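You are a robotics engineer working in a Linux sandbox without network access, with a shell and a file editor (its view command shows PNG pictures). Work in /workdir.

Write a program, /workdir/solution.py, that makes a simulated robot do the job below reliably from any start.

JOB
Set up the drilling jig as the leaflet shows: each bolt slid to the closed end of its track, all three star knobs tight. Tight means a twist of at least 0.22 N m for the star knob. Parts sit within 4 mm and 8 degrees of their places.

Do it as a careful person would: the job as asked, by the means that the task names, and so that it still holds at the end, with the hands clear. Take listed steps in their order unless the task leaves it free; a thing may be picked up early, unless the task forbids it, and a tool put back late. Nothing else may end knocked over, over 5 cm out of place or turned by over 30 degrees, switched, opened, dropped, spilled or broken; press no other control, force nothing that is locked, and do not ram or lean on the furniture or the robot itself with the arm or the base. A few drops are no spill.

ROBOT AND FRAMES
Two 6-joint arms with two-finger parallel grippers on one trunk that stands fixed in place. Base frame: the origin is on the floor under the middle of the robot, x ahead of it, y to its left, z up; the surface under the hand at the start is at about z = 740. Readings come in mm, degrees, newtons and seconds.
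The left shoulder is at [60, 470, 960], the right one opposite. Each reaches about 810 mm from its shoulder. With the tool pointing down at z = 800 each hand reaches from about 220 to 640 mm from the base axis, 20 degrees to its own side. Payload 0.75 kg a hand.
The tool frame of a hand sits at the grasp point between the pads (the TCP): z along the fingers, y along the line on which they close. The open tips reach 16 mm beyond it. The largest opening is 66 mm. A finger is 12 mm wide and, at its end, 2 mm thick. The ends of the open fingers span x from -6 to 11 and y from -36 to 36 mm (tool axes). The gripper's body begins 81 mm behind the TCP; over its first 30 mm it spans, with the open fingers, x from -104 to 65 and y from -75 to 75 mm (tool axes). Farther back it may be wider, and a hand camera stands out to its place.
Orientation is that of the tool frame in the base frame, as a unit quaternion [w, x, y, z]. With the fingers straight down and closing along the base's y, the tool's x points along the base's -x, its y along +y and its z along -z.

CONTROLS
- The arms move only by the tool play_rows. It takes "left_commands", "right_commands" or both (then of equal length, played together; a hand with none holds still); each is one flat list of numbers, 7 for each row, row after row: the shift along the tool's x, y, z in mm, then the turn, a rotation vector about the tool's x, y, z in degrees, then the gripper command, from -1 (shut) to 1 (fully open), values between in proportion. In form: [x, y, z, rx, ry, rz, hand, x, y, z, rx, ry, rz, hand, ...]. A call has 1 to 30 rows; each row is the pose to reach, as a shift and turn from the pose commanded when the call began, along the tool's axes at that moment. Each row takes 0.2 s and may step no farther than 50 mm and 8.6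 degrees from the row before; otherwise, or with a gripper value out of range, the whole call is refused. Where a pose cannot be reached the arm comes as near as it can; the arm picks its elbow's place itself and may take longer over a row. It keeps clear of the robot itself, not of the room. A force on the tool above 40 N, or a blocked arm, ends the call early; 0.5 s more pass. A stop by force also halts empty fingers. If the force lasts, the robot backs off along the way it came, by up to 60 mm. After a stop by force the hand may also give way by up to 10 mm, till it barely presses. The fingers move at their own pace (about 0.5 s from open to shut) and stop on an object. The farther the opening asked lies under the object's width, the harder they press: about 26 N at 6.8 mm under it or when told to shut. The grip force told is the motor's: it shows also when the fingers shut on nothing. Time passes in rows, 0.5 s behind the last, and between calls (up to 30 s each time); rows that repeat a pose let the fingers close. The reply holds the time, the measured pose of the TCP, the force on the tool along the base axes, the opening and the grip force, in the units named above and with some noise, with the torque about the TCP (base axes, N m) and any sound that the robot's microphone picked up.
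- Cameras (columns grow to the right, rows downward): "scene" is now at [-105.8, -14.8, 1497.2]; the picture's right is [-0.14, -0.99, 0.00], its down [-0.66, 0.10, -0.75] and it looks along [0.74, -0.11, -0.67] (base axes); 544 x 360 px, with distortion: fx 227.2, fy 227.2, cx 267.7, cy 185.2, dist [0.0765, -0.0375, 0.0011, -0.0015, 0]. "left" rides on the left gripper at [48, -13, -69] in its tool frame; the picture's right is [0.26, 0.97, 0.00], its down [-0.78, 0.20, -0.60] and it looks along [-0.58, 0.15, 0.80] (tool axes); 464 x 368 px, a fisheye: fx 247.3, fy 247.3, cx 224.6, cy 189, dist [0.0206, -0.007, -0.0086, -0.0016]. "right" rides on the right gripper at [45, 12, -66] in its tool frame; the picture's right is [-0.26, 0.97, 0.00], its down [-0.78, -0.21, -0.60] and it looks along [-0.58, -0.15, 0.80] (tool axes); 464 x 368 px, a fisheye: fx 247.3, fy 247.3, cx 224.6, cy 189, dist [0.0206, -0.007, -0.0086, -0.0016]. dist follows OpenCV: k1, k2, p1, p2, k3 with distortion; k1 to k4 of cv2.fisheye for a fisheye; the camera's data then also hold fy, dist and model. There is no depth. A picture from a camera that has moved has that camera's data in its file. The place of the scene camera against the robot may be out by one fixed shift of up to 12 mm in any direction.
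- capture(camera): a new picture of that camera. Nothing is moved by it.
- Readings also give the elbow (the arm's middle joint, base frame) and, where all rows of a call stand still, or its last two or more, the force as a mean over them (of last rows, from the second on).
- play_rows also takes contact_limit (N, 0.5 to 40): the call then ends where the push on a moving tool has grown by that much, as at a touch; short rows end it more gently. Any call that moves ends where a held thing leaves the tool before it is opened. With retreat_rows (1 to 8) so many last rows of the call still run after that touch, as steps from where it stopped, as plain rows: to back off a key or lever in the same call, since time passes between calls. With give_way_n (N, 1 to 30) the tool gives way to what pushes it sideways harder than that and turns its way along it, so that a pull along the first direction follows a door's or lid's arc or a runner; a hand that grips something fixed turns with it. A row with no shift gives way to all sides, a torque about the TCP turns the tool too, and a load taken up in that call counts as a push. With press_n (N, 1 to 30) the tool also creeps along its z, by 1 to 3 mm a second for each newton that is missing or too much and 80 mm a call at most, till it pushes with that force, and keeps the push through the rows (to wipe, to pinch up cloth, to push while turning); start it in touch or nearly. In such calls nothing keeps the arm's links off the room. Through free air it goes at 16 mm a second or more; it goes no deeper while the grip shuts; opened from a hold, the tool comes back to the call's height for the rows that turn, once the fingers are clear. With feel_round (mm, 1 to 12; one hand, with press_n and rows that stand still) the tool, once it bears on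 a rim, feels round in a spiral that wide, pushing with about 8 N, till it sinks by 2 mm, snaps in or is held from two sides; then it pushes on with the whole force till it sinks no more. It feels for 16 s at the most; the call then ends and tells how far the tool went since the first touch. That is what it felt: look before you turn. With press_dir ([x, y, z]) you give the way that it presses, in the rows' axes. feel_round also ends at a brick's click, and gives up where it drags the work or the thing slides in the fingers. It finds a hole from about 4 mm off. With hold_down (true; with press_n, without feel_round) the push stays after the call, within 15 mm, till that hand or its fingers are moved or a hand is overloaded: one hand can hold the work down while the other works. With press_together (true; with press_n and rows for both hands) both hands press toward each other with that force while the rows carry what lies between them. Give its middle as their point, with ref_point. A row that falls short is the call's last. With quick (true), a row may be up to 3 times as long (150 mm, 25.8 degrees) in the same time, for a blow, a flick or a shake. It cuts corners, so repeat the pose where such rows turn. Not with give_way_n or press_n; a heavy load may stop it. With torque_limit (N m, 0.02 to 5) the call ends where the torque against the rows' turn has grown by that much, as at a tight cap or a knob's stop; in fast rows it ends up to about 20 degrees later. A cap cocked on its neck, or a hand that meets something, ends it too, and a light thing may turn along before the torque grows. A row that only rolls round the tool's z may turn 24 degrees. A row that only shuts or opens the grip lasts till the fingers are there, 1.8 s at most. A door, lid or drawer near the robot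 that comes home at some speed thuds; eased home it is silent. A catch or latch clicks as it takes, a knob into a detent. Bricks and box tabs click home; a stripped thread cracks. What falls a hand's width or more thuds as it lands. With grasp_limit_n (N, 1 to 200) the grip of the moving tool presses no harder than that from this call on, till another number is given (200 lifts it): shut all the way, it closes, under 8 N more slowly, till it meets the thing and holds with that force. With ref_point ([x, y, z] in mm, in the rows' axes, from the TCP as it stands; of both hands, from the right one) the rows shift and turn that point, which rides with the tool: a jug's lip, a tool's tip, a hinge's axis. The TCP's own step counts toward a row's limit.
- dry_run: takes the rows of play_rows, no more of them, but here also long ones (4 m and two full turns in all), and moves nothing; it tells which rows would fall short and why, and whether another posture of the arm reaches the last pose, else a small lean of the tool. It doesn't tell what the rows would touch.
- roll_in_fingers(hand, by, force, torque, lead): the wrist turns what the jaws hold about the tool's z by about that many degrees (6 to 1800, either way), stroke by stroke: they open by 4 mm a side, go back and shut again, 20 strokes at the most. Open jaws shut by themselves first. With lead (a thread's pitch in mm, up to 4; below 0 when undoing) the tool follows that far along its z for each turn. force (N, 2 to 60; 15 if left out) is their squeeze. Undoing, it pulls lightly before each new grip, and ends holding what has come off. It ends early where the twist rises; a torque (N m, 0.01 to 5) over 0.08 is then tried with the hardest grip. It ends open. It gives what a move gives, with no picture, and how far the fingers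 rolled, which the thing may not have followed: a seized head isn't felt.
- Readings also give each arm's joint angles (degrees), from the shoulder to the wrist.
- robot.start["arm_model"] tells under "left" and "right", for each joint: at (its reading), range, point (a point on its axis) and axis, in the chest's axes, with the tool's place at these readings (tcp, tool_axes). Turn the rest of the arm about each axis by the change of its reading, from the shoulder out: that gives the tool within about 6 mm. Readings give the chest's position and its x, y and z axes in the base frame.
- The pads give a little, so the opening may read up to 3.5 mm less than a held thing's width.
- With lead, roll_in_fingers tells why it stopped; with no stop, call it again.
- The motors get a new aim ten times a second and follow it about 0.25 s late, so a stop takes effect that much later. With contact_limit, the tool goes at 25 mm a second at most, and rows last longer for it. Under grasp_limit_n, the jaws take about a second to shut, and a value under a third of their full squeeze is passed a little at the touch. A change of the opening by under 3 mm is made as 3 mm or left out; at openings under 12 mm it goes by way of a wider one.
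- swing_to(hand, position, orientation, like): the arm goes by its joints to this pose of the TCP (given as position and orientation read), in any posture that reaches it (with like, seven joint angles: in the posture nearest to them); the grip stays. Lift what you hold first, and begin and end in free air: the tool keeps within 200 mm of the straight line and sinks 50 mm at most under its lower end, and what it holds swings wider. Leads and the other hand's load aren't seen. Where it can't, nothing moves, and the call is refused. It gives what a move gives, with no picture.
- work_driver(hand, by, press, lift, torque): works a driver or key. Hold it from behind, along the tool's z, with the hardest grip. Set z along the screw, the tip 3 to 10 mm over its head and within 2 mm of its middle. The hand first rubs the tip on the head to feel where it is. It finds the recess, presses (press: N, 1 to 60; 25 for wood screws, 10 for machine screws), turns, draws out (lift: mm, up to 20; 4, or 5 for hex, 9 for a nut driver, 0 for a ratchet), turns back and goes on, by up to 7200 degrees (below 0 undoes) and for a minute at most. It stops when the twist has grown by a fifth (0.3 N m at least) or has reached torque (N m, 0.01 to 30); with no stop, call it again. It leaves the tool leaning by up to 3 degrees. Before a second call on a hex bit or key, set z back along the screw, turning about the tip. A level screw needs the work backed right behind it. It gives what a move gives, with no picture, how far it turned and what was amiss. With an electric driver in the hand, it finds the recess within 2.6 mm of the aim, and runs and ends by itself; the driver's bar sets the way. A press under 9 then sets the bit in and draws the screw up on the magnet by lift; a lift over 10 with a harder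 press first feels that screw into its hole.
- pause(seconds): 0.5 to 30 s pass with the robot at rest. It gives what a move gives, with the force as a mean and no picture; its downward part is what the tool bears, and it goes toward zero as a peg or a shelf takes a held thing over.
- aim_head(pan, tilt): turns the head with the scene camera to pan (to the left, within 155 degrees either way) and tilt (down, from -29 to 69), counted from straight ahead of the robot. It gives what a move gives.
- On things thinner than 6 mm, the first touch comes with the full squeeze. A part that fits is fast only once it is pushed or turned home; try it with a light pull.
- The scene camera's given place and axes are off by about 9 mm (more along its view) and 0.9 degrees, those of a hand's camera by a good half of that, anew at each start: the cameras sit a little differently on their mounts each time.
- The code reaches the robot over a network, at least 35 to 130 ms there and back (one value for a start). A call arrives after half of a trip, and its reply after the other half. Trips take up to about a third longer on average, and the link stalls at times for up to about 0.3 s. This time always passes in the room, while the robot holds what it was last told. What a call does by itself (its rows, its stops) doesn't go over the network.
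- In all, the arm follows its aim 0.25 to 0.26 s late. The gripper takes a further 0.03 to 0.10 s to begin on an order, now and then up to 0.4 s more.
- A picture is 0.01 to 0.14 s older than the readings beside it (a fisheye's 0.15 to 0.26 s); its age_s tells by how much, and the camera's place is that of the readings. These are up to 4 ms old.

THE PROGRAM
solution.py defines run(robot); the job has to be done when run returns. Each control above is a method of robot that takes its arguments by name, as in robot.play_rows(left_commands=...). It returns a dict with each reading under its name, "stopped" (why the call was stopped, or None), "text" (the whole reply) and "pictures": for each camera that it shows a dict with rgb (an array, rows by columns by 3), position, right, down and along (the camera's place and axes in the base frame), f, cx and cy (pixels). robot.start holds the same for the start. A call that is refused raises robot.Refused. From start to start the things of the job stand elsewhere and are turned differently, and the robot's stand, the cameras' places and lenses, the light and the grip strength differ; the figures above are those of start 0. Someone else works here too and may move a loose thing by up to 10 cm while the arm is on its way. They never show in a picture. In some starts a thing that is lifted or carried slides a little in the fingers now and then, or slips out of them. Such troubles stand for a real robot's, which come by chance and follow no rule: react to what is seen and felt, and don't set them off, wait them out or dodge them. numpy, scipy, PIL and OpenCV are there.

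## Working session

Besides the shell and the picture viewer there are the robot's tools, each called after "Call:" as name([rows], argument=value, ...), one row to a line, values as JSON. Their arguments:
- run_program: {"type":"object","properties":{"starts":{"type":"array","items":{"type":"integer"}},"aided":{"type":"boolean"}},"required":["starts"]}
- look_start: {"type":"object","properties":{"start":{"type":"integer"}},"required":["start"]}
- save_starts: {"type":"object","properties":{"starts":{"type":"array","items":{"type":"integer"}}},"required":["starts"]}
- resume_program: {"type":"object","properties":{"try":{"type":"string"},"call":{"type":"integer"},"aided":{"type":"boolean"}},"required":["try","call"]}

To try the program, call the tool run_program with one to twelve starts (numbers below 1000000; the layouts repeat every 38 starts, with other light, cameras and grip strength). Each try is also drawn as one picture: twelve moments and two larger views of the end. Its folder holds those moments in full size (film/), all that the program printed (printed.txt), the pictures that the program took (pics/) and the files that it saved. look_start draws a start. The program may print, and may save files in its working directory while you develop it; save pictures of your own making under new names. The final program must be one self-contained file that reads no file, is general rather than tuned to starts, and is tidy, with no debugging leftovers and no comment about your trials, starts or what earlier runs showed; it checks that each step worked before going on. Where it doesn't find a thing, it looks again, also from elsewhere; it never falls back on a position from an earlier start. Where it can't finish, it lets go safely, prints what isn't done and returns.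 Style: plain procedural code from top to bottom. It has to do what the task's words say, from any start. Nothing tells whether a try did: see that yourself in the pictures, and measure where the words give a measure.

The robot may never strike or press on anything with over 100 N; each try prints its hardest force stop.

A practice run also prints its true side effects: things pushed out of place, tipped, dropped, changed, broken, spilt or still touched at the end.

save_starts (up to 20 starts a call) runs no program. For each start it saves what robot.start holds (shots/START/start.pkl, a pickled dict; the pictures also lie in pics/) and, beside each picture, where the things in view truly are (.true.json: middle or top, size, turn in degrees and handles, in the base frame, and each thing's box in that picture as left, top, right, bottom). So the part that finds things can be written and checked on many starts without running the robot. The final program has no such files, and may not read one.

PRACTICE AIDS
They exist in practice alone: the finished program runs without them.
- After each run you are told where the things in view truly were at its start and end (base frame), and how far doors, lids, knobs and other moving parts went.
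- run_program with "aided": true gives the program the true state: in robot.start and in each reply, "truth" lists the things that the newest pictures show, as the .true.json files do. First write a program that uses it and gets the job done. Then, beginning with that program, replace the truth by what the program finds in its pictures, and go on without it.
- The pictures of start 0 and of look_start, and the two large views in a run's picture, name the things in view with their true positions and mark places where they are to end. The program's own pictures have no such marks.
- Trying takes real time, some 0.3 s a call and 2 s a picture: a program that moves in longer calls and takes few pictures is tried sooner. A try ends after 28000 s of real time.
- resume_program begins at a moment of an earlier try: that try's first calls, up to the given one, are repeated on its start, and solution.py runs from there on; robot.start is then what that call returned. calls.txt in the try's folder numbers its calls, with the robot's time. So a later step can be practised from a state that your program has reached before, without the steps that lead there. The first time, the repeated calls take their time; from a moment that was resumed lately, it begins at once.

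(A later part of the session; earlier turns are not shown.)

```bash
cd /workdir && cat src/e_calibration.py src/f_survey.py src/g_plan.py
```

```text
# ---------------------------------------------------------------- calibration

ATTITUDES = np.array([turn('z', toward) @ turn('y', -lean) @ turn('z', roll - toward) @ DOWN
                      for lean in (0, 15, 30, 45) for toward in range(0, 360 if lean else 1, 30)
                      for roll in range(0, 360, 15)])


def find_mount(arm):
    """Find where the hand's camera sits from the outline of the fingers in its picture."""
    s = SIDES[arm['side']]
    usual = shift(48, -12.5 * s, -68.5)
    u, _, v = np.linalg.svd([[0.256 * s, -0.7765, -0.5765], [0.967, 0.2065 * s, 0.152 * s], [0, -0.596, 0.803]])
    usual[:3, :3] = u @ v
    view = dict(snap(arm), eye=np.eye(4))
    model = finger_shape(arm['width'], inv(usual))
    fit = max((refine([view], model, shift(z=z), [3, 3, 7, 0.3, 0.3, 0.3], (30, 20, 15, 10, 6, 4, 3, 3), np.eye(4))
               for z in span(18, 6)), key=lambda fit: fit['match'])
    arm['mount'] = usual @ inv(fit['pose'])
    return fit['match']


def viewpoints(arm, point, distance, floor):
    """Tool poses above a floor that show the point between the finger tips, with their strain."""
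    camera = spot(arm['mount'])
    seen = camera + distance * unit(np.array([12, 0, 16]) - camera)
    poses = ATTITUDES.copy()
    poses[:, :3, 3] = point - spot(ATTITUDES, *seen)
    cost = strain(arm, poses)
    lowest = apply(poses, gripper_points(FULL_WIDTH))[..., 2].min(1)
    good = np.isfinite(cost) & (lowest > floor)
    return poses[good], cost[good]


def look_over(cell):
    picture = cell['robot'].capture(camera='scene')['pictures']['scene']
    return develop(picture, given_place(picture))


def in_scene(view, model, middle, yaws):
    """Roughly where a large thing lies, in the scene camera's view."""
    poses = [flat(*middle[:2], yaw, middle[2]) for yaw in yaws]
    return search([view], model, poses, lattice(span(176, 8), span(256, 8), [0]), 6, [20, 20, 3, 0.5, 0.5, 8], 6,
                  (4, 3, 2, 1.5))


def solve_errors(cell):
    """Joint offsets and shoulder shifts of both arms that best explain all sightings of the base."""
    places = np.array(cell['base places'])
    sides = list(SIDES)

    def residuals(x):
        errors, now = x[:18].reshape(2, 9), x[18:].reshape(-1, 3)
        misses = [weight @ gap(true_pose(side, errors[sides.index(side)], q) @ seen, flat(*now[k]))
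                  for side, q, seen, weight, k in cell['sightings']]
        return np.r_[np.ravel(misses), (errors / np.repeat([2.5, 8], [6, 3])).ravel(), ((now - places) / [25, 25, 3]).ravel()]

    start = np.r_[np.ravel([cell[side]['errors'] for side in sides]), places.ravel()]
    x = least_squares(residuals, start, loss='soft_l1', f_scale=2, max_nfev=30).x
    for side, errors in zip(sides, x[:18].reshape(2, 9)):
        cell[side]['errors'] = errors
    cell['base'] = flat(*x[-3:])


def sight_base(cell, arm, rough):
    """Look at the base and let the sighting correct the arm's model."""
    view = snap(arm)
    if rough:
        poses = [cell['base'] @ turn('z', flip + yaw) for flip in (0, 180) for yaw in span(9, 3)]
        fit = search([view], BASE, poses, lattice(span(84, 6), span(84, 6), span(30, 15)), 5,
                     [20, 20, 20, 5, 5, 5], 10, (20, 14, 10, 6, 4, 3, 2, 2))
    else:
        poses = [cell['base'] @ turn('z', yaw) for yaw in span(4, 2)]
        fit = search([view], BASE, poses, lattice(span(21, 3), span(21, 3), span(12, 6)), 3,
                     [10, 10, 10, 3, 3, 3], 5, (14, 10, 6, 4, 3, 2, 2))
    if fit['match'] < 0.55:
        return False
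    if gap(cell['base'], fit['pose'])[5] ** 2 > 90 ** 2:
        cell['base places'][-1][2] += 180
    doubt = inv(fit['information'] + 1e-3 * np.eye(6)) + np.diag(np.repeat([0.6, 0.2], 3) ** 2)
    cell['sightings'].append((arm['side'], view['q'], inv(view['tool']) @ fit['pose'],
                              np.linalg.cholesky(inv(doubt)).T, len(cell['base places']) - 1))
    solve_errors(cell)
    return True


def calibrate(cell, arm, count):
    """Sight the base from postures that differ as much as they can."""
    used = [q for side, q, *_ in cell['sightings'] if side == arm['side']]
    tried = list(used)
    for _ in range(count + 3):
        options = [viewpoints(arm, spot(cell['base'], z=BASE_TOP), distance, TABLE + 80) for distance in (175, 240)]
        poses, cost = (np.concatenate(column) for column in zip(*options))
        cost += 0.03 * np.maximum(apply(poses, gripper_points(FULL_WIDTH))[..., 0].max(1) - cell['base'][0, 3] - 60, 0)
        q = joints_for(arm, poses)
        if used:
            cost -= np.min([norm((q - old) / [20, 25, 30, 50, 30, 150], axis=1) for old in tried], 0)
        else:
            cost += np.abs(q[:, [3, 5]]).sum(1) / 60 + sum(norm(q - old, axis=1) < 25 for old in tried)
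        travel(arm, poses[cost.argmin()], TABLE + 130, rest=2)
        tried.append(arm['q'])
        if sight_base(cell, arm, len(used) < 2):
            used.append(arm['q'])
            count -= 1
            if not count:
                return
    raise Trouble('the base was not recognised')


# ---------------------------------------------------------------- what lies where

CELL, MAP_ORIGIN, MAP_SIZE = 2.0, np.array([100.0, -760.0]), (420, 760)
COUNTS = {'insert': 1, 'bolt': 3, 'fence': 1, 'knob': 3, 'stop': 1}
GRAIN = {'insert': 4.0, 'bolt': 2.0, 'fence': 4.0, 'knob': 3.0, 'stop': 3.5}
CONVINCING = {'insert': 0.36, 'bolt': 0.2, 'fence': 0.36, 'knob': 0.32, 'stop': 0.4}


def cells(points):
    return np.clip(np.round((points[..., :2] - MAP_ORIGIN) / CELL), 0, np.subtract(MAP_SIZE, 1)).astype(np.int32)


def height_at(heights, points):
    index = cells(np.asarray(points))
    return heights[index[..., 0], index[..., 1]]


def footprint(points):
    layer = np.zeros(MAP_SIZE, np.uint8)
    return cv2.fillConvexPoly(layer, cv2.convexHull(np.ascontiguousarray(cells(points)[:, ::-1])), 1) > 0


def widen(heights, radius):
    return cv2.dilate(heights, cv2.getStructuringElement(cv2.MORPH_ELLIPSE, (2 * int(radius / CELL) + 1,) * 2))


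def height_map(cell, parts, with_base=True):
    """The height of the table, the fixtures, the base and some parts, seen from above."""
    heights = np.full(MAP_SIZE, TABLE, np.float32)
    if with_base:
        sunk = [(box(x - 6, x + 6, -100, TRACK_END, 0, 0), 0.5) for x in (-TRACK_X, TRACK_X)]
        sunk += [(box(-x, x, -y, y, 0, 0) + [*POCKET, 0], POCKET_DEPTH) for x, y in ((48, 19), (27, 27))]
        for outline, depth in [(BASE['bodies'][0], 0)] + sunk:
            heights[footprint(apply(cell['base'], outline))] = TABLE + BASE_TOP - depth
    things = [(FIXTURES[name], pose) for name, pose in cell['fixtures'].items()]
    for model, pose in things + [(KINDS[part['kind']], part['pose']) for part in parts]:
        for body in model['bodies']:
            points = apply(pose, body)
            heights = np.maximum(heights, footprint(points) * np.float32(points[:, 2].max()))
    return heights


def others(cell, part=None):
    """The parts that lie about or are fitted, except one."""
    return [other for other in cell['parts'] if other is not part and other['state'] != 'held']


def screens_of(cell, but=None):
    """The solids of all parts but one, in the room's frame."""
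    return [planes @ inv(part['pose']) for part in cell['parts'] if part is not but
            for planes in KINDS[part['kind']]['solids']]


def clearness(view, points, margin=10):
    """How well a view shows some points: 0 where they are hidden or outside it."""
    free = cv2.erode(view['free'], np.ones((2 * margin + 1,) * 2, np.uint8), borderValue=0)
    uv = np.clip(pixels(view, points), -1, 1000)
    return sample(free, uv[:, None])[:, 0] * (200 / norm(points - spot(view['eye']), axis=1)) ** 4


def corner_strength(view):
    du, dv = view['slopes']
    weight = cv2.erode(view['free'], np.ones((5, 5), np.uint8)) / ((du * du + dv * dv).sum(2) + 0.04 ** 2)
    a, b, c = (cv2.GaussianBlur(x.sum(2) * weight, (0, 0), 6) for x in (du * du, du * dv, dv * dv))
    return (a + c) / 2 - np.hypot((a - c) / 2, b)


def redness(view):
    return cv2.GaussianBlur(np.maximum(view['tone'][..., 2] - 0.55, 0) * view['free'], (0, 0), 10)


def leads(cell, views, cue, count):
    """The places over the table where a cue is strongest."""
    points = lattice(np.arange(cell['edge'] + 25, 800, 5), span(580, 5), [TABLE + 20])
    points = points[height_at(height_map(cell, []), points) < TABLE + 60]
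    weights = np.array([clearness(view, points) for view in views])
    values = np.array([sample(cue(view), pixels(view, points)[:, None])[:, 0] for view in views])
    strength = (weights * values).sum(0) / (weights.sum(0) + 0.15)
    found = []
    while len(found) < count and strength.max() > 0.02:
        found.append(points[strength.argmax()])
        strength[norm(points - found[-1], axis=1) < 28] = 0
    return found


def weigh(views, kind, pose, screens=()):
    """Fit a part from a rough pose; its match is taken view by view, as views never quite agree."""
    model, grain = KINDS[kind], GRAIN[kind] * (1.6 if len(views) == 1 else 1)
    prior = belief(pose, model['middle'], [8, 8, 3, 8, 8, 15])
    pose = refine(views, model, pose, prior, (3 * grain, 2 * grain, grain + 1, 3), screens=screens)['pose']
    prior = belief(pose, model['middle'], [2] * 6)
    fits = [refine([view], model, pose, prior, (4, 3, 2), screens=screens) for view in views]
    return {'kind': kind, 'pose': pose, 'state': 'loose', 'match': np.mean([(fit['match'], fit['all round']) for fit in fits])}


def recognise(cell, views, kind, point, radius, but=None):
    """The best fit of a part of one kind that lies, in any way, within a radius of a point."""
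    shown = [clearness(view, np.array([point]), 12)[0] + 1e-9 for view in views]
    views = [views[k] for k in np.argsort(shown)[::-1][:2] if shown[k] > 0.2 * max(shown)]
    ground = height_map(cell, [part for part in others(cell, but) if part['kind'] in ('fence', 'insert')])
    shifts = lattice(span(radius, GRAIN[kind]), span(radius, GRAIN[kind]), [0])
    shifts = shifts[norm(shifts, axis=1) <= radius * 1.15]
    shifts[:, 2] = height_at(ground, shifts + point) - height_at(ground, point)
    poses = shift(*point[:2], height_at(ground, point)) @ resting(kind, 5 if kind == 'fence' else 15)[0]
    guesses = sweep(views, KINDS[kind], poses, shifts, 0.75 * GRAIN[kind], 4)
    parts = [weigh(views, kind, pose) for _, pose in guesses]
    for part in parts:
        part['match'] *= any(clearness(view, centre(part)[None], 8)[0] > 0.05 for view in views)
    return max(parts, key=lambda part: part['match'])


def missing(cell, kind):
    return COUNTS[kind] - sum(part['kind'] == kind for part in cell['parts'])


def taken(cell, point, margin):
    """Whether a point lies at a small part that is known already, or where a closer look showed nothing."""
    places = [centre(part) for part in others(cell) if part['kind'] != 'fence'] + cell['false leads']
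    return any(norm((place - point)[:2]) < margin for place in places)


def explain(cell, views):
    """Fit the large things to some views; return copies of the views without those things' edges."""
    spread, reaches = [12, 12, 3, 1, 1, 4], (20, 14, 9, 6, 4, 3)
    for name, pose in cell['fixtures'].items():
        fit = refine(views, FIXTURES[name], pose, spread, reaches, screens=screens_of(cell))
        if fit['all round'] > 0.1:
            cell['fixtures'][name] = flat(*fit['pose'][:2, 3], heading(fit['pose']))
    things = [(FIXTURES[name], pose) for name, pose in cell['fixtures'].items()] + [(BASE, cell['base'])]
    for part in others(cell):
        if part['kind'] == 'fence':
            if part['state'] == 'loose':
                part['pose'] = refine(views, KINDS['fence'], part['pose'], spread, reaches)['pose']
            things.append((KINDS['fence'], part['pose']))
    edges = [apply(pose, np.r_[model['at'], np.array(convex(model['bodies'][0], ANY, 4))[:, :3]]) for model, pose in things]
    sheet = apply(cell['fixtures']['leaflet'], FIXTURES['leaflet']['at'])
    plain = []
    for view in views:
        unknown = np.ones(view['free'].shape, np.uint8)
        for u, v in pixels(view, np.concatenate(edges)).round().astype(int):
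            cv2.circle(unknown, (u, v), 4, 0, -1)
        cv2.fillPoly(unknown, [pixels(view, sheet).round().astype(np.int32)], 0)
        plain.append(dict(view, slopes=[slope * unknown[..., None] for slope in view['slopes']]))
    return plain


def gather(cell, views):
    """Add the missing small parts that some views show to the list of parts."""
    plain = explain(cell, views)
    tiles = lattice(np.arange(cell['edge'] + 60, 720, 70), span(560, 70), [TABLE])
    shown = np.max([clearness(view, tiles) for view in views], 0)
    tiles = [tiles[k] for k in np.argsort(tiles[:, 1]) if shown[k] > 0.2]
    corners = leads(cell, plain, corner_strength, 12)
    for kind, places, radius in (('stop', leads(cell, views, redness, 2), 21), ('knob', corners, 18),
                                 ('bolt', corners, 22), ('insert', tiles, 44)):
        found = []
        for point in places:
            if sum(part['match'] > CONVINCING[kind] + 0.15 for part in found) >= missing(cell, kind):
                break
            if kind == 'insert' or not taken(cell, point, 26):
                part = recognise(cell, plain if kind == 'insert' else views, kind, point, radius)
                rivals = [other['match'] for other in found if norm(centre(other) - centre(part)) < 20]
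                if part['match'] > max(rivals + [CONVINCING[kind]]) and not taken(cell, centre(part), 18):
                    found = [other for other in found if norm(centre(other) - centre(part)) >= 20] + [part]
        cell['parts'] += sorted(found, key=lambda part: -part['match'])[:missing(cell, kind)]


def table_edge(view):
    """How far ahead the table begins."""
    model = shape(line([0, -450, 0], [0, 450, 0], [1, 0, 0], BRIGHT, 80))
    steps = sweep([view], model, [flat(300, 0, yaw) for yaw in span(6, 1)], lattice(span(120, 3), [0], [0]), 5, 6)
    return max(pose[0, 3] for score, pose in steps if score >= 0.65 * steps[0][0])


def find_large_things(cell, view):
    """Find the boards, the leaflet, the fence and the table's edge; the base shows how far off the camera is."""
    base = in_scene(view, BASE, spot(cell['base']), heading(cell['base']) + span(6, 3))['pose']
    view = dict(view, eye=shift(*spot(cell['base']) - spot(base)) @ view['eye'])
    for name, middle in (('knob board', (500, 300)), ('fence board', (500, -300)), ('leaflet', (820, 0))):
        cell['fixtures'][name] = in_scene(view, FIXTURES[name], (*middle, TABLE), range(-130, -49, 5))['pose']
    cell['edge'] = table_edge(view)
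    fit = in_scene(view, KINDS['fence'], (490, -250, TABLE + BOARD_TOP), range(0, 360, 6))
    if missing(cell, 'fence') and fit['match'] > CONVINCING['fence']:
        cell['parts'].append({'kind': 'fence', 'pose': fit['pose'], 'state': 'loose', 'match': fit['match']})


# ---------------------------------------------------------------- planning

REGRASP, HOPELESS = 4.0, 40.0


def terrain(heights):
    """A height map widened to suit the fine, coarser and coarsest points of the gripper's outline."""
    return np.array([widen(heights, radius) for radius in (3, 8, 24)])


def clearance(land, poses, points, coarseness):
    """How high the lowest of some points that ride with each pose stays over the land."""
    world = apply(poses, points)
    index = cells(world)
    return (world[..., 2] - land[coarseness.astype(int), index[..., 0], index[..., 1]]).min(-1)


def spread_for(width):
    """How far to open the fingers around a part."""
    return np.minimum(width + 20, FULL_WIDTH)


def grip_costs(arm, kind, poses, land=None, play=20.0):
    """The cost of each grip (last axis) on each twin (last but one) of a part at some poses."""
    kind = KINDS[kind]
    tools = poses[..., None, None, :, :] @ kind['twins'][:, None] @ kind['grips']
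    lean = 180 - tilt(tools)
    cost, upright = np.full(lean.shape, np.inf), (lean < 56) & (np.abs(tools[..., 2, 1]) < 0.4)
    cost[upright] = strain(arm, tools[upright])
    cost += (lean / 45) ** 2 + 8 * tools[..., 2, 1] ** 2 + kind['costs']
    if land is not None:
        good = np.isfinite(cost)
        widths = np.minimum(np.broadcast_to(kind['widths'], cost.shape)[good] + play, FULL_WIDTH)
        room = clearance(land, tools[good], gripper_points(widths), GRIPPER[:, 4])
        cost[good] += np.where(room < -8, np.inf, np.maximum(-room - 1, 0))
    return cost


def fitting_costs(arm, step, base, land=None):
    """The cost of each grip on each twin for fitting a part to the base at one pose or at many."""
    cost = grip_costs(arm, step['kind'], base[..., None, :, :] @ step['way'], land, 8.0)
    return cost.max(-3) + np.where(KINDS[step['kind']]['costs'] > 0, np.inf, 0)


def staging_spots(cell, part):
    """Some level, open places on which a part can be set down: for each arm, and where both come near."""
    heights = height_map(cell, others(cell, part))
    points = lattice(np.arange(cell['edge'] + 45, 600, 10), span(500, 10), [0])
    points[:, 2] = height_at(heights, points)
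    level = height_at(widen(heights, 32) + widen(-heights, 28), points) < 0.2
    level &= (points[:, 2] < TABLE + BASE_TOP + 1) & (points[:, 2] != TABLE + BASE_TOP - POCKET_DEPTH)
    points = points[level]
    crowding = sum(np.minimum(height_at(widen(heights, radius), points) - points[:, 2], 40) for radius in (50, 90))
    left, right = (norm((points - shoulder(side))[:, :2], axis=1) for side in SIDES)
    away = norm(points - centre(part), axis=1) + norm(points - spot(cell['base']), axis=1)
    spots = []
    for cost in (np.abs(left - 440) + 0.4 * away, np.abs(right - 440) + 0.4 * away,
                 np.maximum(left + 40, right) * 3, np.maximum(left, right + 40) * 3):
        cost = cost + 1.5 * crowding
        for _ in range(2 * bool(len(points))):
            spots.append(points[cost.argmin()])
            cost[norm(points - spots[-1], axis=1) < 45] = np.inf
    return np.unique(np.reshape(spots, (-1, 3)), axis=0)


def plan(cell, step, part):
    """The first move on the cheapest way to get a part into a hand that can fit it.

    The move names the arm, the twin and grip to take, and where to set the part down; None there means to fit it.
    """
    kind, arms = part['kind'], [cell[side] for side in SIDES]
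    land = terrain(height_map(cell, others(cell, part)))
    taking = np.array([grip_costs(arm, kind, part['pose'], land) for arm in arms])
    fitting = np.array([fitting_costs(arm, step, cell['base'], land).min(0) for arm in arms])
    onward, stages = fitting, []
    if kind != 'fence' and (taking.min(1) + fitting).min() > REGRASP:
        ways, extra = resting(kind, 20)
        stages = np.concatenate([shift(*point) @ ways for point in staging_spots(cell, part)] + [ways[:0]])
        holding = np.array([grip_costs(arm, kind, stages, land).min(1) for arm in arms])
        for _ in range(3):
            left_to_do = REGRASP + np.resize(extra, len(stages)) + (holding + onward[:, None]).min((0, 2))
            laying = holding + left_to_do[:, None]
            onward = np.minimum(fitting, laying.min(1, initial=np.inf))
    total = taking + onward[:, None]
    a, twin, grip = np.unravel_index(total.argmin(), total.shape)
    stage = None if fitting[a, grip] <= onward[a, grip] else stages[laying[a, :, grip].argmin()]
    return {'cost': total.min(), 'part': part, 'arm': arms[a], 'twin': twin, 'grip': grip, 'stage': stage}


def work_cost(cell, steps, bases):
    """How awkward the steps are with the base at some poses, counting parts that need handing over."""
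    total, fence = 0, next(part for part in cell['parts'] if part['kind'] == 'fence')
    for step in steps:
        costs = []
        for side in SIDES:
            cost = fitting_costs(cell[side], step, bases).min(-2)
            if step['kind'] == 'fence':
                cost += grip_costs(cell[side], 'fence', fence['pose'])[0]
            elif (side == 'left') != (step['kind'] in ('bolt', 'knob')):
                cost += 1.5
            costs.append(cost.min(-1))
        total += np.minimum(np.minimum(*costs), HOPELESS)
    return total


def room_for_base(cell, bases):
    """Whether the base has room at some poses, and whether the mouths of its tracks are free there too."""
    heights = height_map(cell, [part for part in cell['parts'] if part['state'] == 'loose'], False)
    rim = lattice(span(150, 10), span(100, 10), [0])
    rim = rim[(np.abs(rim[:, :2]) == [150, 100]).any(1)]
    mouths = lattice([-TRACK_X, TRACK_X], [-115, -130], [0])
    return [height_at(widen(heights, margin), apply(bases, points)).max(-1) < TABLE + limit
            for points, margin, limit in ((rim, 2, 1), (rim, 12, 1), (mouths, 25, 12))]


def better_place(cell, steps):
    """The nearby pose of the base that suits the steps best, its cost, and the cost of leaving the base alone."""
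    here = np.array([*cell['base'][:2, 3], heading(cell['base'])])
    places = lattice(np.arange(cell['edge'] + 70, max(here[0], 480) + 1, 15), here[1] + span(120, 20), here[2] + span(60, 10))
    bases, halfway = (np.array([flat(*place) for place in column]) for column in (places, (places + here) / 2))
    _, roomy, open_mouths = room_for_base(cell, bases)
    effort = norm((places - here)[:, :2], axis=1) / 100 + np.abs(places - here)[:, 2] / 15
    effort += 4 * ~room_for_base(cell, halfway)[0] + 6 * ~open_mouths + np.maximum(cell['edge'] + 115 - places[:, 0], 0) / 25
    chosen = np.nonzero(roomy)[0]
    cost = np.concatenate([work_cost(cell, steps, bases[part]) for part in np.array_split(chosen, 1 + len(chosen) // 100)])
    staying = work_cost(cell, steps, cell['base']) + 6 * ~room_for_base(cell, cell['base'])[2]
    if not len(chosen):
        return cell['base'], staying, staying
    best = (cost + effort[chosen]).argmin()
    return bases[chosen[best]], cost[best] + effort[chosen[best]], staying
```

```bash
cd /workdir && cat src/h_handling.py src/i_base.py src/k_steps.py src/y_begin.py devtail.py x2.py build.py
```

```text
# ---------------------------------------------------------------- going, looking, taking and setting down

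def make_room(cell, arm):
    for side in SIDES:
        if cell[side] is not arm:
            park(cell[side])


def go(cell, arm, goal, **options):
    """Travel to a pose, high enough for the gripper and its load to clear everything on the way."""
    make_room(cell, arm)
    points = gripper_points(max(arm['width'], arm['opening']))
    if arm['load']:
        points = np.r_[points, apply(inv(arm['grip']), KINDS[arm['load']['kind']]['at'][::4])]
    land = widen(height_map(cell, others(cell)), 24)[None]
    way = sweep_of(arm, tool(arm), goal)
    needed = way[:, 2, 3] - clearance(land, way, points, np.zeros(len(points)))
    travel(arm, goal, min(needed.max() + 18, TABLE + 230), **options)


def look_at(cell, point, distance, arm=None, unlike=None):
    """Take a view of a point with a free hand, from a direction unlike a given one; return the arm and the view."""
    land, choices = terrain(height_map(cell, others(cell))), []
    for arm in [arm] if arm else [cell[side] for side in SIDES]:
        poses, cost = viewpoints(arm, point, distance, TABLE + 40)
        q, sight = joints_for(arm, poses), unit(spot(poses @ arm['mount']) - point)
        cost += np.abs(q[:, [3, 5]]).sum(1) / 120 + np.abs(q - arm['q']).max(1) / 200 + 3 * np.abs(sight[:, 2] - 0.9)
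        cost += np.maximum(25 - clearance(land, poses, gripper_points(FULL_WIDTH), GRIPPER[:, 4]), 0)
        if unlike is not None:
            cost -= 4 * np.minimum(norm(sight - unit(unlike - point), axis=1), 0.6)
        choices += [(cost.min(), arm, poses[cost.argmin()])] if len(poses) else []
    if not choices or min(choice[0] for choice in choices) > 15:
        if distance > 300:
            raise Trouble('a place on the table cannot be looked at')
        return look_at(cell, point, distance + 45, None, unlike)
    _, arm, pose = min(choices, key=lambda choice: choice[0])
    arm['opening'] = FULL_WIDTH
    go(cell, arm, pose, rest=2)
    return arm, snap(arm)


def take_stock(cell, near=None):
    """Look over the table, beginning near a point if one is given, until every part is accounted for."""
    zones = [lattice([380, 500, 620], [240 * s, 410 * s], [TABLE + 10])[[0, 2, 4, 5, 3, 1]] for s in (1, -1)]
    zones += [lattice([350, 470, 590], [-80, 80], [TABLE + 10])[[1, 3, 5, 4, 2, 0]]]
    if near is not None:
        zones.sort(key=lambda zone: norm(zone.mean(0) - near))
        zones.insert(0, lattice(near[0] + span(50, 100), near[1] + span(50, 100), [TABLE + 10])[[0, 1, 3, 2]])
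    for zone in zones:
        if any(missing(cell, kind) for kind in COUNTS):
            gather(cell, [look_at(cell, point, 235)[1] for point in zone])


def move_base(cell, pose):
    """Note a new pose of the base, and so of all that is fitted to it or stands on it."""
    base = flat(*pose[:2, 3], heading(pose))
    for part in others(cell):
        x, y, z = spot(inv(cell['base']), *centre(part))
        if part['state'] == 'fitted' or (abs(x) < 150 and abs(y) < 100 and z > BASE_TOP):
            part['pose'] = base @ inv(cell['base']) @ part['pose']
    cell['base'] = base


def see_base(cell, view):
    """The pose of the base as one close view has it."""
    screens, spread = screens_of(cell), [6, 6, 2.5, 0.8, 0.8, 3]
    fit = refine([view], BASE, cell['base'], spread, (16, 12, 8, 5, 3, 2, 2), screens=screens)
    for reach, step, angle in ((12, 2, 3), (48, 4, 24), (120, 6, 42)):
        if fit['match'] < 0.62:
            poses = [cell['base'] @ turn('z', yaw) for yaw in span(angle, step / 2)]
            wider = search([view], BASE, poses, lattice(span(reach, step), span(reach, step), [0]), step, spread,
                           6, (16, 12, 8, 5, 3, 2, 2), screens)
            fit = wider if wider['match'] > fit['match'] + 0.04 else fit
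    if fit['match'] < 0.45:
        raise Trouble('the base is not where it was')
    move_base(cell, fit['pose'])
    return fit['pose']


def nearest_twin(kind, pose, like):
    twins = pose @ KINDS[kind]['twins']
    return twins[(twins[:, :3, :3] * like[:3, :3]).sum((1, 2)).argmax()]


def see_loose(cell, view, part):
    """Find a loose part again in a close view; where it lies square, hold the fit to that."""
    model = KINDS[part['kind']]
    seen = [weigh([view], part['kind'], part['pose']), recognise(cell, [view], part['kind'], centre(part), 12, part)]
    seen[0]['match'] += 0.03
    seen = max(seen, key=lambda fit: fit['match'])
    if seen['match'] < CONVINCING[part['kind']]:
        return False
    pose = nearest_twin(part['kind'], seen['pose'], part['pose'])
    ups = np.array([(way @ twin)[2, :3] for way, *_ in model['rests'] for twin in model['twins']]) @ pose[:3, :3].T
    up = ups[ups[:, 2].argmax()]
    if up[2] > np.cos(np.radians(5)):
        middle = spot(pose, *model['middle'])
        level = shift(*middle) @ nudge([0, 0, 0, *np.degrees(np.cross(up, UP))]) @ shift(*-middle) @ pose
        prior = belief(level, model['middle'], [4, 4, 2, 0.8, 0.8, 8])
        pose = refine([view], model, pose, prior, (4, 3, 2, 2), level)['pose']
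    part.update(pose=pose, match=seen['match'])
    return True


def lose(cell, part):
    """Strike a part off the list, so that it is searched for."""
    cell['parts'] = [other for other in cell['parts'] if other is not part]
    cell['last seen'] = centre(part)


def take(cell, move):
    """Look at a part and grip it as planned; False if it lies so differently that the plan is void."""
    arm, part = move['arm'], move['part']
    model = KINDS[part['kind']]
    grip, width = model['twins'][move['twin']] @ model['grips'][move['grip']], model['widths'][move['grip']]
    planned = part['pose'] @ grip
    arm['opening'] = spread_for(width)
    go(cell, arm, reachable(arm, planned @ shift(z=-48)), rest=2)
    if not see_loose(cell, snap(arm), part):
        lose(cell, part)
        raise Trouble(f"a {part['kind']} is not where it was")
    goal = part['pose'] @ grip
    change = gap(planned, goal)
    if norm(change[:3]) > 15 or norm(change[3:]) > 10:
        return False
    goal = reachable(arm, goal)
    glide(arm, goal @ shift(z=-22), rest=1)
    settle(arm, goal @ shift(z=-22), within=(1.5, 3), tries=3)
    glide(arm, goal, step=6, rest=1, free=False)
    set_fingers(arm, 0)
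    if not width - 6 < arm['width'] < width + 5:
        let_go(arm, spread_for(width))
        return False
    x, _, z, _, pitch, _ = gap(part['pose'] @ grip, tool(arm))
    arm.update(load=part, grip=grip @ nudge([x, 0, z, 0, pitch, 0]), span=width)
    part['state'] = 'held'
    glide(arm, reachable(arm, shift(z=25) @ tool(arm)), step=8, rest=1)
    return True


def see_load(arm, view):
    """Check how the held part sits between the fingers."""
    part = arm['load']
    model, pose = KINDS[part['kind']], view['tool'] @ inv(arm['grip'])
    pad = spot(arm['grip'], PAD_X, 0, 10)
    prior = belief(pose, pad, [2, 0.6, 2, 1.2, 3, 5 if part['kind'] in ('bolt', 'knob') else 1.2], view['tool'])
    fit = refine([view], model, pose, prior, (10, 7, 5, 3, 2, 2))
    if fit['match'] < 0.5:
        poses = [view['tool'] @ shift(PAD_X, 0, 10) @ turn('y', angle) @ shift(-PAD_X, 0, -10) @ inv(arm['grip'])
                 for angle in span(24, 4)]
        shifts = lattice(span(9, 1.5), [0], span(9, 1.5)) @ view['tool'][:3, :3].T
        slid = search([view], model, poses, shifts, 1.2, prior, 5, (7, 5, 3, 2, 2))
        fit = slid if slid['match'] > fit['match'] + 0.06 else fit
    if arm['width'] < arm['span'] - 6.5 or fit['match'] < 0.15:
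        raise Trouble(f"the {part['kind']} has left the fingers")
    part['pose'], arm['grip'] = fit['pose'], inv(fit['pose']) @ view['tool']


def let_go(arm, opening, state='loose'):
    """Open the fingers and draw them straight up."""
    if arm['load']:
        arm['load'].update(pose=tool(arm) @ inv(arm['grip']), state=state)
        arm['load'] = None
    set_fingers(arm, opening)
    glide(arm, reachable(arm, shift(z=40) @ tool(arm)), step=8, rest=1)


def set_down(cell, arm, stage):
    """Lay the held part at a twin of a pose."""
    part = arm['load']
    twins = stage @ KINDS[part['kind']]['twins']
    tools = twins @ arm['grip']
    stage = twins[(np.minimum(strain(arm, tools), 99) + ((180 - tilt(tools)) / 15) ** 2).argmin()]
    go(cell, arm, reachable(arm, shift(z=22) @ stage @ arm['grip']), rest=2)
    see_load(arm, snap(arm))
    glide(arm, reachable(arm, shift(z=-7) @ stage @ arm['grip']), step=5, rest=2, free=False)
    let_go(arm, spread_for(arm['span']))
    part['pose'] = shift(*(centre(part) - spot(stage, *KINDS[part['kind']]['middle']))[:2]) @ stage


def fetch(cell, step):
    """Get a part for a step into a hand that can fit it, setting it down and taking it anew as needed."""
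    for _ in range(12):
        parts = [part for part in cell['parts'] if part['kind'] == step['kind'] and part['state'] == 'loose']
        move = min((plan(cell, step, part) for part in parts), key=lambda move: move['cost'], default={'cost': np.inf})
        if not np.isfinite(move['cost']):
            raise Trouble(f"no {step['kind']} can be brought to its place")
        if take(cell, move):
            if move['stage'] is None:
                return move['arm']
            set_down(cell, move['arm'], move['stage'])
    raise Trouble(f"the {step['kind']} could not be taken")


# ---------------------------------------------------------------- drawing the base within reach

def handles(cell):
    """Where the base can be pinched: beside a track with a finger in its slot, or in front of the empty pocket."""
    found = [grip for s in (-1, 1) for y in span(60, 20) - 15
             for grip in pinches((s * 129, y, BASE_TOP - 4), (90, 270), span(40, 10), 13, 55.5, 0.6)]
    if not any(part['state'] == 'fitted' for part in cell['parts']):
        found += pinches((POCKET[0], -84, BASE_TOP - 4), (0, 180), span(30, 10), 12, 52)
    return tuple(map(np.array, zip(*found)))


def drag_base(cell, target):
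    """Slide the base toward a pose, by the handle at which it has least tendency to swing."""
    grips, openings, extra = handles(cell)
    way = np.array([cell['base']] + between(cell['base'], target, 2))
    x, y, *_, spin = gap(cell['base'], target)
    levers, gyration = spot(grips)[:, :2], 95.0
    swing = gyration ** 2 * np.radians(spin) - (levers[:, 0] * y - levers[:, 1] * x)
    tools, land = way[:, None] @ grips, terrain(height_map(cell, others(cell), False))
    extra = extra + (swing / 5000) ** 2 + ((180 - tilt(tools[0])) / 35) ** 2
    extra += np.maximum(4 - clearance(land, tools, gripper_points(openings), GRIPPER[:, 4]).min(0), 0)
    costs = np.array([strain(cell[side], tools).max(0) + extra for side in SIDES])
    a, k = np.unravel_index(costs.argmin(), costs.shape)
    if costs[a, k] > HOPELESS:
        if np.hypot(x, y) + abs(spin) < 20:
            raise Trouble('the base cannot be drawn nearer')
        return drag_base(cell, way[1])
    arm = cell[list(SIDES)[a]]
    arm['opening'] = openings[k]
    go(cell, arm, reachable(arm, tools[0, k] @ shift(z=-45)), rest=2)
    base = see_base(cell, snap(arm))
    if norm(gap(way[0], base)) > 15:
        return
    goal = base @ grips[k]
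    glide(arm, shift(z=13) @ goal, rest=1)
    settle(arm, shift(z=13) @ goal, (0, 0, 14), (1.0, 2.5))
    glide(arm, shift(z=-2) @ goal, step=4, rest=2, free=False)
    set_fingers(arm, 0)
    if arm['width'] > openings[k] - 25:
        count = 2 + int((np.hypot(x, y) + 3 * abs(spin)) / 7)
        drive(arm, joints_for(arm, shift(z=-2) @ np.array(between(base, target, count)) @ grips[k]), False, rest=2)
        move_base(cell, tool(arm) @ inv(grips[k]))
    let_go(arm, openings[k])
    see_base(cell, look_at(cell, spot(cell['base'], z=BASE_TOP), 200, arm)[1])


def arrange_base(cell, steps):
    """Slide the base until the steps that remain are comfortably within reach."""
    for attempt in range(6):
        target, moving, staying = better_place(cell, steps)
        if staying < moving + 1 + attempt:
            break
        drag_base(cell, target)


# ---------------------------------------------------------------- the leaflet's steps

BOLT_Y = TRACK_END - 4
FENCE_SEAT = shift(0, BOLT_Y - FENCE_HOLE, BASE_TOP)
STOP_SEAT = FENCE_SEAT @ shift(FENCE_END + 4, FENCE_TRACK, FENCE_TOP)


def steps_of_leaflet():
    """Each step has a name, a kind of part, and that part's way on the base, which ends at its place."""
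    def from_above(seat):
        return np.array([shift(z=30) @ seat, seat])

    def along_track(seat, length):
        return np.array([seat @ shift(y=-length), seat @ shift(y=-length / 2), seat])

    sides = (('first', -TRACK_X), ('second', TRACK_X))
    steps = [('the insert', 'insert', from_above(shift(*POCKET, BASE_TOP - POCKET_DEPTH)))]
    steps += [(f'the {name} bolt', 'bolt', along_track(shift(x, BOLT_Y, BASE_TOP - TRACK_DEPTH), BOLT_Y + 116)) for name, x in sides]
    steps += [('the fence', 'fence', from_above(FENCE_SEAT))]
    steps += [(f'the {name} knob', 'knob', from_above(shift(x, BOLT_Y, BASE_TOP + FLANGE_TOP))) for name, x in sides]
    steps += [('the third bolt', 'bolt', along_track(STOP_SEAT @ shift(z=-TRACK_DEPTH) @ turn('z', 90), 162 - FENCE_END))]
    steps += [('the stop', 'stop', from_above(STOP_SEAT))]
    steps += [('the third knob', 'knob', from_above(STOP_SEAT @ shift(z=STOP_PLATE)))]
    return [{'name': name, 'kind': kind, 'way': way, 'part': None} for name, kind, way in steps]


# ---------------------------------------------------------------- the job

def begin(robot):
    """Learn how the cameras and arms are off, and where everything lies."""
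    cell = {'robot': robot, 'sightings': [], 'base places': [], 'parts': [], 'fixtures': {}, 'false leads': []}
    for side in SIDES:
        cell[side] = new_arm(robot, side)
        park(cell[side])
        find_mount(cell[side])
    robot.aim_head(pan=0, tilt=52)
    scene = look_over(cell)
    cell['base'] = in_scene(scene, BASE, (490, 40, TABLE), range(0, 360, 6))['pose']
    cell['base places'].append([*cell['base'][:2, 3], heading(cell['base'])])
    for side in SIDES:
        calibrate(cell, cell[side], 4)
        park(cell[side])
    find_large_things(cell, scene)
    take_stock(cell)
    return cell




# ================= development hooks
import pickle, os, sys, time, json, traceback
np.set_printoptions(precision=1, suppress=True, linewidth=200)
DEV = {'n': 0, 'views': None, 'truth': {}, 'log': None, 't0': time.process_time(), 'clock': 0, 'cell': None}
def say(*a):
    with open('notes.txt', 'a') as f: print('[%d %.0fs]' % (DEV['n'], DEV['clock']), *[round(float(x), 2) if isinstance(x, (float, np.floating)) else x for x in a], file=f)
class Logged:
    def __init__(s, robot):
        s.r = robot; s.start = robot.start; s.Refused = robot.Refused
        DEV['log'] = open('log.pkl', 'wb'); DEV['views'] = open('views.pkl', 'wb'); DEV['last'] = robot.start
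        DEV['truth'] = robot.start.get('truth')
    def __getattr__(s, name):
        def call(**k):
            DEV['n'] += 1
            r = getattr(s.r, name)(**k)
            if r.get('truth') is not None and name == 'capture': DEV['truth'] = r['truth']
            DEV['clock'] = r.get('clock', DEV['clock'])
            pickle.dump((DEV['n'], name, k, {a: b for a, b in r.items() if a != 'pictures'}), DEV['log']); DEV['log'].flush()
            if r.get('stopped') or name not in ('play_rows', 'capture') or len(k) > 1: say('  <%s>' % name, r.get('stopped'), r['text'].split('clock')[0][:400].replace('\n', ' '))
            return r
        return call
def keep_view(view, **more):
    v = {k: x for k, x in view.items() if k not in ('slopes', 'tone', 'free')}
    view['n'] = DEV['n']; v.update(more, n=DEV['n'], truth=DEV['truth'], tag=DEV.get('tag'))
    pickle.dump(v, DEV['views']); DEV['views'].flush()
    return view
_snap, _look_over = snap, look_over
def snap(arm): return keep_view(_snap(arm), side=arm['side'], mount=arm['mount'], width=arm['width'], errors=arm['errors'])
def look_over(cell): return keep_view(_look_over(cell), side='scene')
def strip(cell):
    robot = cell.pop('robot'); keep = {s: (cell[s].pop('robot'), cell[s].pop('reply')) for s in SIDES}
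    data = pickle.dumps((DEV['n'], cell))
    cell['robot'] = robot
    for s in SIDES: cell[s]['robot'], cell[s]['reply'] = keep[s]
    return data
def checkpoint(cell, name):
    open('ck_%s.pkl' % name, 'wb').write(strip(cell)); say('checkpoint', name, 'cpu %.0f' % (time.process_time() - DEV['t0']))
def restore(robot, path):
    DEV['n'], cell = pickle.load(open('/workdir/runs/' + path, 'rb')); cell['robot'] = robot
    for side in SIDES: cell[side]['robot'] = robot
    return cell
def overlay(view, kind, pose):
    with open('fits.pkl', 'ab') as f: pickle.dump((view['n'], kind, pose), f)
def spy(name, after=None, before=None):
    inner = globals()[name]
    def outer(*a, **k):
        memo = before(*a, **k) if before else None
        r = inner(*a, **k)
        if after: after(r, memo, *a, **k)
        return r
    globals()[name] = outer
def true_of(name, near):
    c = [t for t in DEV['truth'] or [] if t['name'] == name]
    return min(c, key=lambda t: norm(np.array(t['centre']) - near)) if c else None
NAMES = {'bolt': 'track bolt', 'knob': 'star knob', 'stop': 'fence stop', 'insert': 'backing insert', 'fence': 'jig fence'}
def _refine_spy(r, m, *a, **k): DEV['fit'] = r
spy('refine', _refine_spy)
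def _b(r, m, cell, view): say(' base', gap(m, r), 'm', DEV['fit']['match']); overlay(view, 'base', r)
spy('see_base', _b, lambda cell, view: cell['base'])
def _l(r, m, cell, view, part): say(' loose', part['kind'], r, centre(part), 'moved', gap(m, part['pose']), 'm', part['match'], 'tilt', tilt(part['pose'])); overlay(view, part['kind'], part['pose'])
spy('see_loose', _l, lambda cell, view, part: part['pose'])
def _h(r, m, arm, view): say(' load', arm['load']['kind'], 'w', arm['width'], 'moved', gap(m, arm['grip']), 'm', DEV['fit']['match']); overlay(view, arm['load']['kind'], arm['load']['pose'])
spy('see_load', _h, lambda arm, view: arm['grip'])
def _t0(cell, move):
    t = move['part']['pose'] @ KINDS[move['part']['kind']]['twins'][move['twin']] @ KINDS[move['part']['kind']]['grips'][move['grip']]
    say('take', move['part']['kind'], move['arm']['side'], 'cost', move['cost'], 'grip', move['grip'], 'lean', 180 - tilt(t), 'to', None if move['stage'] is None else (spot(move['stage']), round(float(tilt(move['stage'])))))
spy('take', lambda r, m, cell, move: say(' took', r, 'w', move['arm']['width']), _t0)
spy('drag_base', lambda r, m, cell, t: say(' dragged to', spot(cell['base']), heading(cell['base'])), lambda cell, t: say('drag', spot(cell['base']), heading(cell['base']), '->', spot(t), heading(t)))
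spy('better_place', lambda r, m, *a: say('place cost', r[1], 'staying', r[2]))
spy('gather', lambda r, m, cell, views: say('parts', ' '.join('%s %.2f' % (p['kind'][:2], p['match']) for p in cell['parts'])))
def run(robot):
    robot=Logged(robot)
    try:
        cell=begin(robot); checkpoint(cell,'stock')
        steps=cell['steps']=steps_of_leaflet()
        arrange_base(cell,steps); checkpoint(cell,'base')
        arm=fetch(cell,steps[0]); checkpoint(cell,'insert')
        tools=cell['base']@steps[0]['way'][-1]@KINDS['insert']['twins']@arm['grip']
        k=np.argmin(strain(arm,tools)+100*np.abs((inv(cell['base'])@tools)[:,1,1]))
        seat=steps[0]['way'][-1]@KINDS['insert']['twins'][k]
        go(cell,arm,shift(z=30)@tools[k],rest=2)
        v=snap(arm); see_load(arm,v); base=see_base(cell,v)
        for k in range(4):
            goal=base@seat@arm['grip']; point=spot(inv(arm['grip']))
            glide(arm,shift(z=14)@goal); settle(arm,shift(z=14)@goal,point,(.6,1.5))
            say('above',gap(base@seat,tool(arm)@inv(arm['grip'])))
            glide(arm,shift(z=-3)@goal,step=3,rest=2,free=False)
            e=gap(base@seat,tool(arm)@inv(arm['grip'])); say('down',e)
            if e[2]<4: break
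            for r in (1.5,3):
                drive(arm,joints_for(arm,np.array([shift(r*np.cos(a),r*np.sin(a),-3)@goal for a in np.arange(9)*.8]+[shift(z=-3)@goal])),False)
                e=gap(base@seat,tool(arm)@inv(arm['grip'])); say('wiggled',r,e)
                if e[2]<4: break
            if e[2]<4: break
        part=arm['load']; let_go(arm,58,'fitted'); v=snap(arm); base=see_base(cell,v)
        f=weigh([v],'insert',base@seat); say('insert at',gap(base@seat,f['pose']),f['match']); overlay(v,'insert',f['pose'])
        say(true_of('backing insert',spot(base)),true_of('jig base',spot(base)))
        checkpoint(cell,'1')
    except Exception: say(traceback.format_exc())
import sys,glob
s=''.join(open(f).read() for f in sorted(glob.glob('/workdir/src/[a-y]_*.py')))
open('/workdir/lib.py','w').write(s)
if len(sys.argv)>1:
    if sys.argv[1]=='final': s+=open('/workdir/src/z_run.py').read()
    else: s+=open('/workdir/devtail.py').read()+'\n'+open(sys.argv[1]).read()
    open('/workdir/solution.py','w').write(s)
```

```bash
cd /workdir && for s in 38 41 52 69; do echo == $s; cut -c1-220 runs/017_start$s/notes.txt; done
```

```text
== 38
[5 8s]   <aim_head> None 
[39 88s] parts fe 0.52 kn 0.68 kn 0.64 kn 0.49 bo 0.49 bo 0.43 bo 0.42
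[52 111s] parts fe 0.52 kn 0.68 kn 0.64 kn 0.49 bo 0.49 bo 0.43 bo 0.42 st 0.67 in 0.79
[52 111s] checkpoint stock cpu 14
[52 111s] place cost 6.23 staying 86.48
[52 111s] drag [528.1 -33.4 740. ] 87.34 -> [460.  -33.4 740. ] 87.34
[54 117s]  base [0.3 2.1 0.  0.2 0.  0.1] m 0.79
[65 133s]  base [-4.  -6.   0.2  0.   0.  -2. ] m 0.78
[65 133s]  dragged to [480.1 -47.3 740. ] 83.28
[65 133s] place cost 5.86 staying 6.5
[65 133s] checkpoint base cpu 15
[65 133s] take insert right cost 0.75 grip 5 lean 21.83 to None
[67 138s]  loose insert True [ 402.8 -417.4  753.6] moved [ 0.7  0.2  1.6 -1.8 -0.5 -0. ] m 0.93 tilt 0.04
[71 143s]  took True w 49.0
[71 143s] checkpoint insert cpu 15
[74 154s]  load insert w 49.0 moved [ 1.1  0.2  0.2  0.1 -0.1 -0.1] m 0.93
[74 154s]  base [ 2.9 -2.5  1.  -0.2 -0.1 -0.1] m 0.76
[80 159s] above [ 0.2 -0.1 15.2  0.1 -0.  -0.1]
[81 161s] down [-0.   0.7  0.   0.2 -0.1 -0.2]
[84 164s]  base [ 0.8 -0.9  1.2 -0.3 -0.   0. ] m 0.79
[84 164s] insert at [-0.1 -0.   1.4 -1.1  0.   0. ] 0.63
[84 164s] {'name': 'backing insert', 'centre': [529.0, -32.0, 760.0], 'size': [50.0, 50.0, 11.0], 'yaw': 173.0, 'tilt': 0, 'foot_top_z': [755.0, 766.0]} {'name': 'jig base', 'centre': [484.0, -47.0, 753.0], 'size': [300.
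[84 164s] checkpoint 1 cpu 15
== 41
[5 8s]   <aim_head> None 
[39 93s] parts fe 0.66 kn 0.71 kn 0.53 kn 0.52 bo 0.60 bo 0.49 bo 0.33
[52 117s] parts fe 0.66 kn 0.71 kn 0.53 kn 0.52 bo 0.60 bo 0.49 bo 0.33 st 0.80 in 0.50
[52 117s] checkpoint stock cpu 15
[52 117s] place cost 1.69 staying 2.88
[52 117s] drag [421.2  74.6 740. ] 83.82 -> [367.   74.6 740. ] 83.82
[55 129s]  base [ 1.7 -0.2  0.8 -0.2 -0.6 -0.1] m 0.83
[65 144s]  base [-0.7  2.5  0.1 -0.4 -0.6  0.5] m 0.81
[65 144s]  dragged to [374.5  82.1 740. ] 85.59
[65 144s] place cost 1.24 staying 1.5
[65 144s] checkpoint base cpu 18
[65 144s] take insert right cost 4.01 grip 3 lean 2.19 to (array([307.,  30., 766.]), 0)
[68 153s]  loose insert True [ 455.4 -291.7  754.7] moved [-0.3  1.5 -1.8  1.2  1.7  0.1] m 0.72 tilt 0.07
[74 161s]  took True w 48.8
[76 165s]  load insert w 48.8 moved [ 0.3  0.1  0.8  0.1 -1.1 -0.1] m 0.8
[79 171s] take insert left cost 0.0 grip 3 lean 0.0 to None
[82 182s]  loose insert True [310.2  30.4 770.2] moved [-0.2 -1.5 -1.   0.   0.1 -0.2] m 0.78 tilt 0.11
[88 189s]  took True w 48.8
[88 189s] checkpoint insert cpu 18
[90 192s]  load insert w 48.8 moved [ 0.2 -0.   0.1  0.2 -0.6 -0.2] m 0.75
[90 192s]  base [-1.6  0.1  0.7  0.1 -0.3  0. ] m 0.91
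[94 196s] above [ 0.4 -0.1 15.2  0.1 -0.1  0. ]
[95 198s] down [ 0.7  0.4 -0.9 -0.1  0.1  0.2]
[98 201s]  base [-0.2  0.2  0.9 -0.1 -0.3 -0.1] m 0.92
[98 201s] insert at [ 1.5  0.4 -2.4  0.4 -6.2 -0.1] 0.63
[98 201s] {'name': 'backing insert', 'centre': [416.0, 97.0, 760.0], 'size': [50.0, 50.0, 11.0], 'yaw': -95.0, 'tilt': 0, 'foot_top_z': [755.0, 766.0]} {'name': 'jig base', 'centre': [372.0, 81.0, 753.0], 'size': [300.0,
[98 201s] checkpoint 1 cpu 19
== 52
[5 9s]   <aim_head> None 
[40 100s] parts fe 0.62 kn 0.78 kn 0.77 kn 0.76 bo 0.63 bo 0.57 bo 0.50
[53 127s] parts fe 0.62 kn 0.78 kn 0.77 kn 0.76 bo 0.63 bo 0.57 bo 0.50 st 0.76 in 0.58
[53 127s] checkpoint stock cpu 14
[53 127s] place cost 5.21 staying 7.42
[53 127s] drag [470.7   8.3 740. ] 88.91 -> [385.    8.3 740. ] 78.91
[55 132s]  base [ 1.8  2.4  0.2  0.2  0.  -0. ] m 0.89
[65 150s]  base [-3.4 -5.3  0.8  0.1 -0.2 -1.6] m 0.88
[65 150s]  dragged to [404.2  -2.6 740. ] 75.71
[65 150s] place cost 3.2 staying 5.31
[65 150s] drag [404.2  -2.6 740. ] 75.71 -> [400.   17.4 740. ] 75.71
[67 157s]  base [ 3.1 -3.   2.  -0.3 -0.5 -0.1] m 0.88
[77 176s]  base [-4.9  2.2  0.6  0.1 -0.2  0.9] m 0.89
[77 176s]  dragged to [406.1   4.2 740. ] 76.12
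[77 176s] place cost 3.37 staying 3.8
[77 176s] checkpoint base cpu 17
[77 176s] take insert right cost 1.18 grip 6 lean 29.76 to None
[80 186s]  loose insert True [ 490.1 -478.4  745.3] moved [ 3.4 -1.3  1.7 -0.4 -0.2 -0.2] m 0.71 tilt 0.03
[85 193s]  took True w 48.9
[85 193s] checkpoint insert cpu 17
[89 208s]  load insert w 48.9 moved [ 0.8  0.3 -0.3  0.4 -0.2 -0. ] m 0.93
[89 208s]  base [ 0.3 -4.   2.5  0.1 -0.   0. ] m 0.91
[92 211s] above [-0.2  0.1 15.2  0.1 -0.3  0.4]
[93 213s] down [ 0.5  4.3  9.1  0.8 -0.4  0.1]
[94 216s] wiggled 1.5 [-0.1  6.6  9.1  1.4 -0.7  0.5]
[95 218s] wiggled 3 [ 0.2  7.   9.1  1.1 -0.6 -0.1]
[102 225s] above [-0.8  0.9 14.2  0.1  0.   0. ]
[103 227s] down [-0.5  2.6  1.3  0.6 -0.5  0.2]
[106 230s]  base [ 1.1 -0.5  2.9 -0.   0.  -0. ] m 0.87
[106 230s] insert at [-0.1 -0.1  2.1 -0.6  0.2  0.1] 0.69
[106 230s] {'name': 'backing insert', 'centre': [447.0, 16.0, 760.0], 'size': [50.0, 50.0, 11.0], 'yaw': 76.0, 'tilt': 0, 'foot_top_z': [755.0, 766.0]} {'name': 'jig base', 'centre': [401.0, 7.0, 753.0], 'size': [300.0, 
[106 230s] checkpoint 1 cpu 17
== 69
[5 8s]   <aim_head> None 
[38 84s] parts fe 0.57 kn 0.78 kn 0.76 kn 0.73 bo 0.49 bo 0.44 bo 0.36
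[51 108s] parts fe 0.57 kn 0.78 kn 0.76 kn 0.73 bo 0.49 bo 0.44 bo 0.36 st 0.78 in 0.54
[51 108s] checkpoint stock cpu 14
[51 108s] place cost 4.68 staying 167.02
[51 108s] drag [487.9  37.5 740. ] -92.33 -> [406.   37.5 740. ] -92.33
[54 118s]  base [-0.3  1.  -0.3 -0.1  0.1 -0.2] m 0.86
[68 137s]  base [ 2.2 -1.6  0.1 -0.3 -0.  -0.4] m 0.85
[68 137s]  dragged to [415.6  43.2 740. ] -91.66
[68 137s] place cost 3.92 staying 4.48
[68 137s] checkpoint base cpu 15
[68 137s] take insert right cost 0.06 grip 3 lean 4.47 to None
[71 145s]  loose insert True [ 366.1 -312.9  754.9] moved [ 0.2 -0.3 -0.1  4.5 -0.4  1.3] m 0.69 tilt 0.09
[75 151s]  took True w 48.7
[75 151s] checkpoint insert cpu 16
[78 159s]  load insert w 48.7 moved [ 0.2  0.2  0.4  0.6 -0.2 -0.2] m 0.82
[78 159s]  base [ 1.3  2.  -0.2 -0.2 -0.2 -0. ] m 0.79
[83 163s] above [-0.2 -0.3 13.7  0.1 -0.1  0.2]
[84 165s] down [-1.1 -0.2  0.6  0.3  0.3  0.2]
[87 169s]  base [ 0.1  0.3  0.  -0.2 -0.2  0. ] m 0.74
[87 169s] insert at [ 0.1 -0.4 -0.2 -2.5  0.9 -0.6] 0.46
[87 169s] {'name': 'backing insert', 'centre': [372.0, 29.0, 760.0], 'size': [50.0, 50.0, 11.0], 'yaw': -91.0, 'tilt': 0, 'foot_top_z': [755.0, 766.0]} {'name': 'jig base', 'centre': [414.0, 48.0, 753.0], 'size': [300.0,
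[87 169s] checkpoint 1 cpu 16
```

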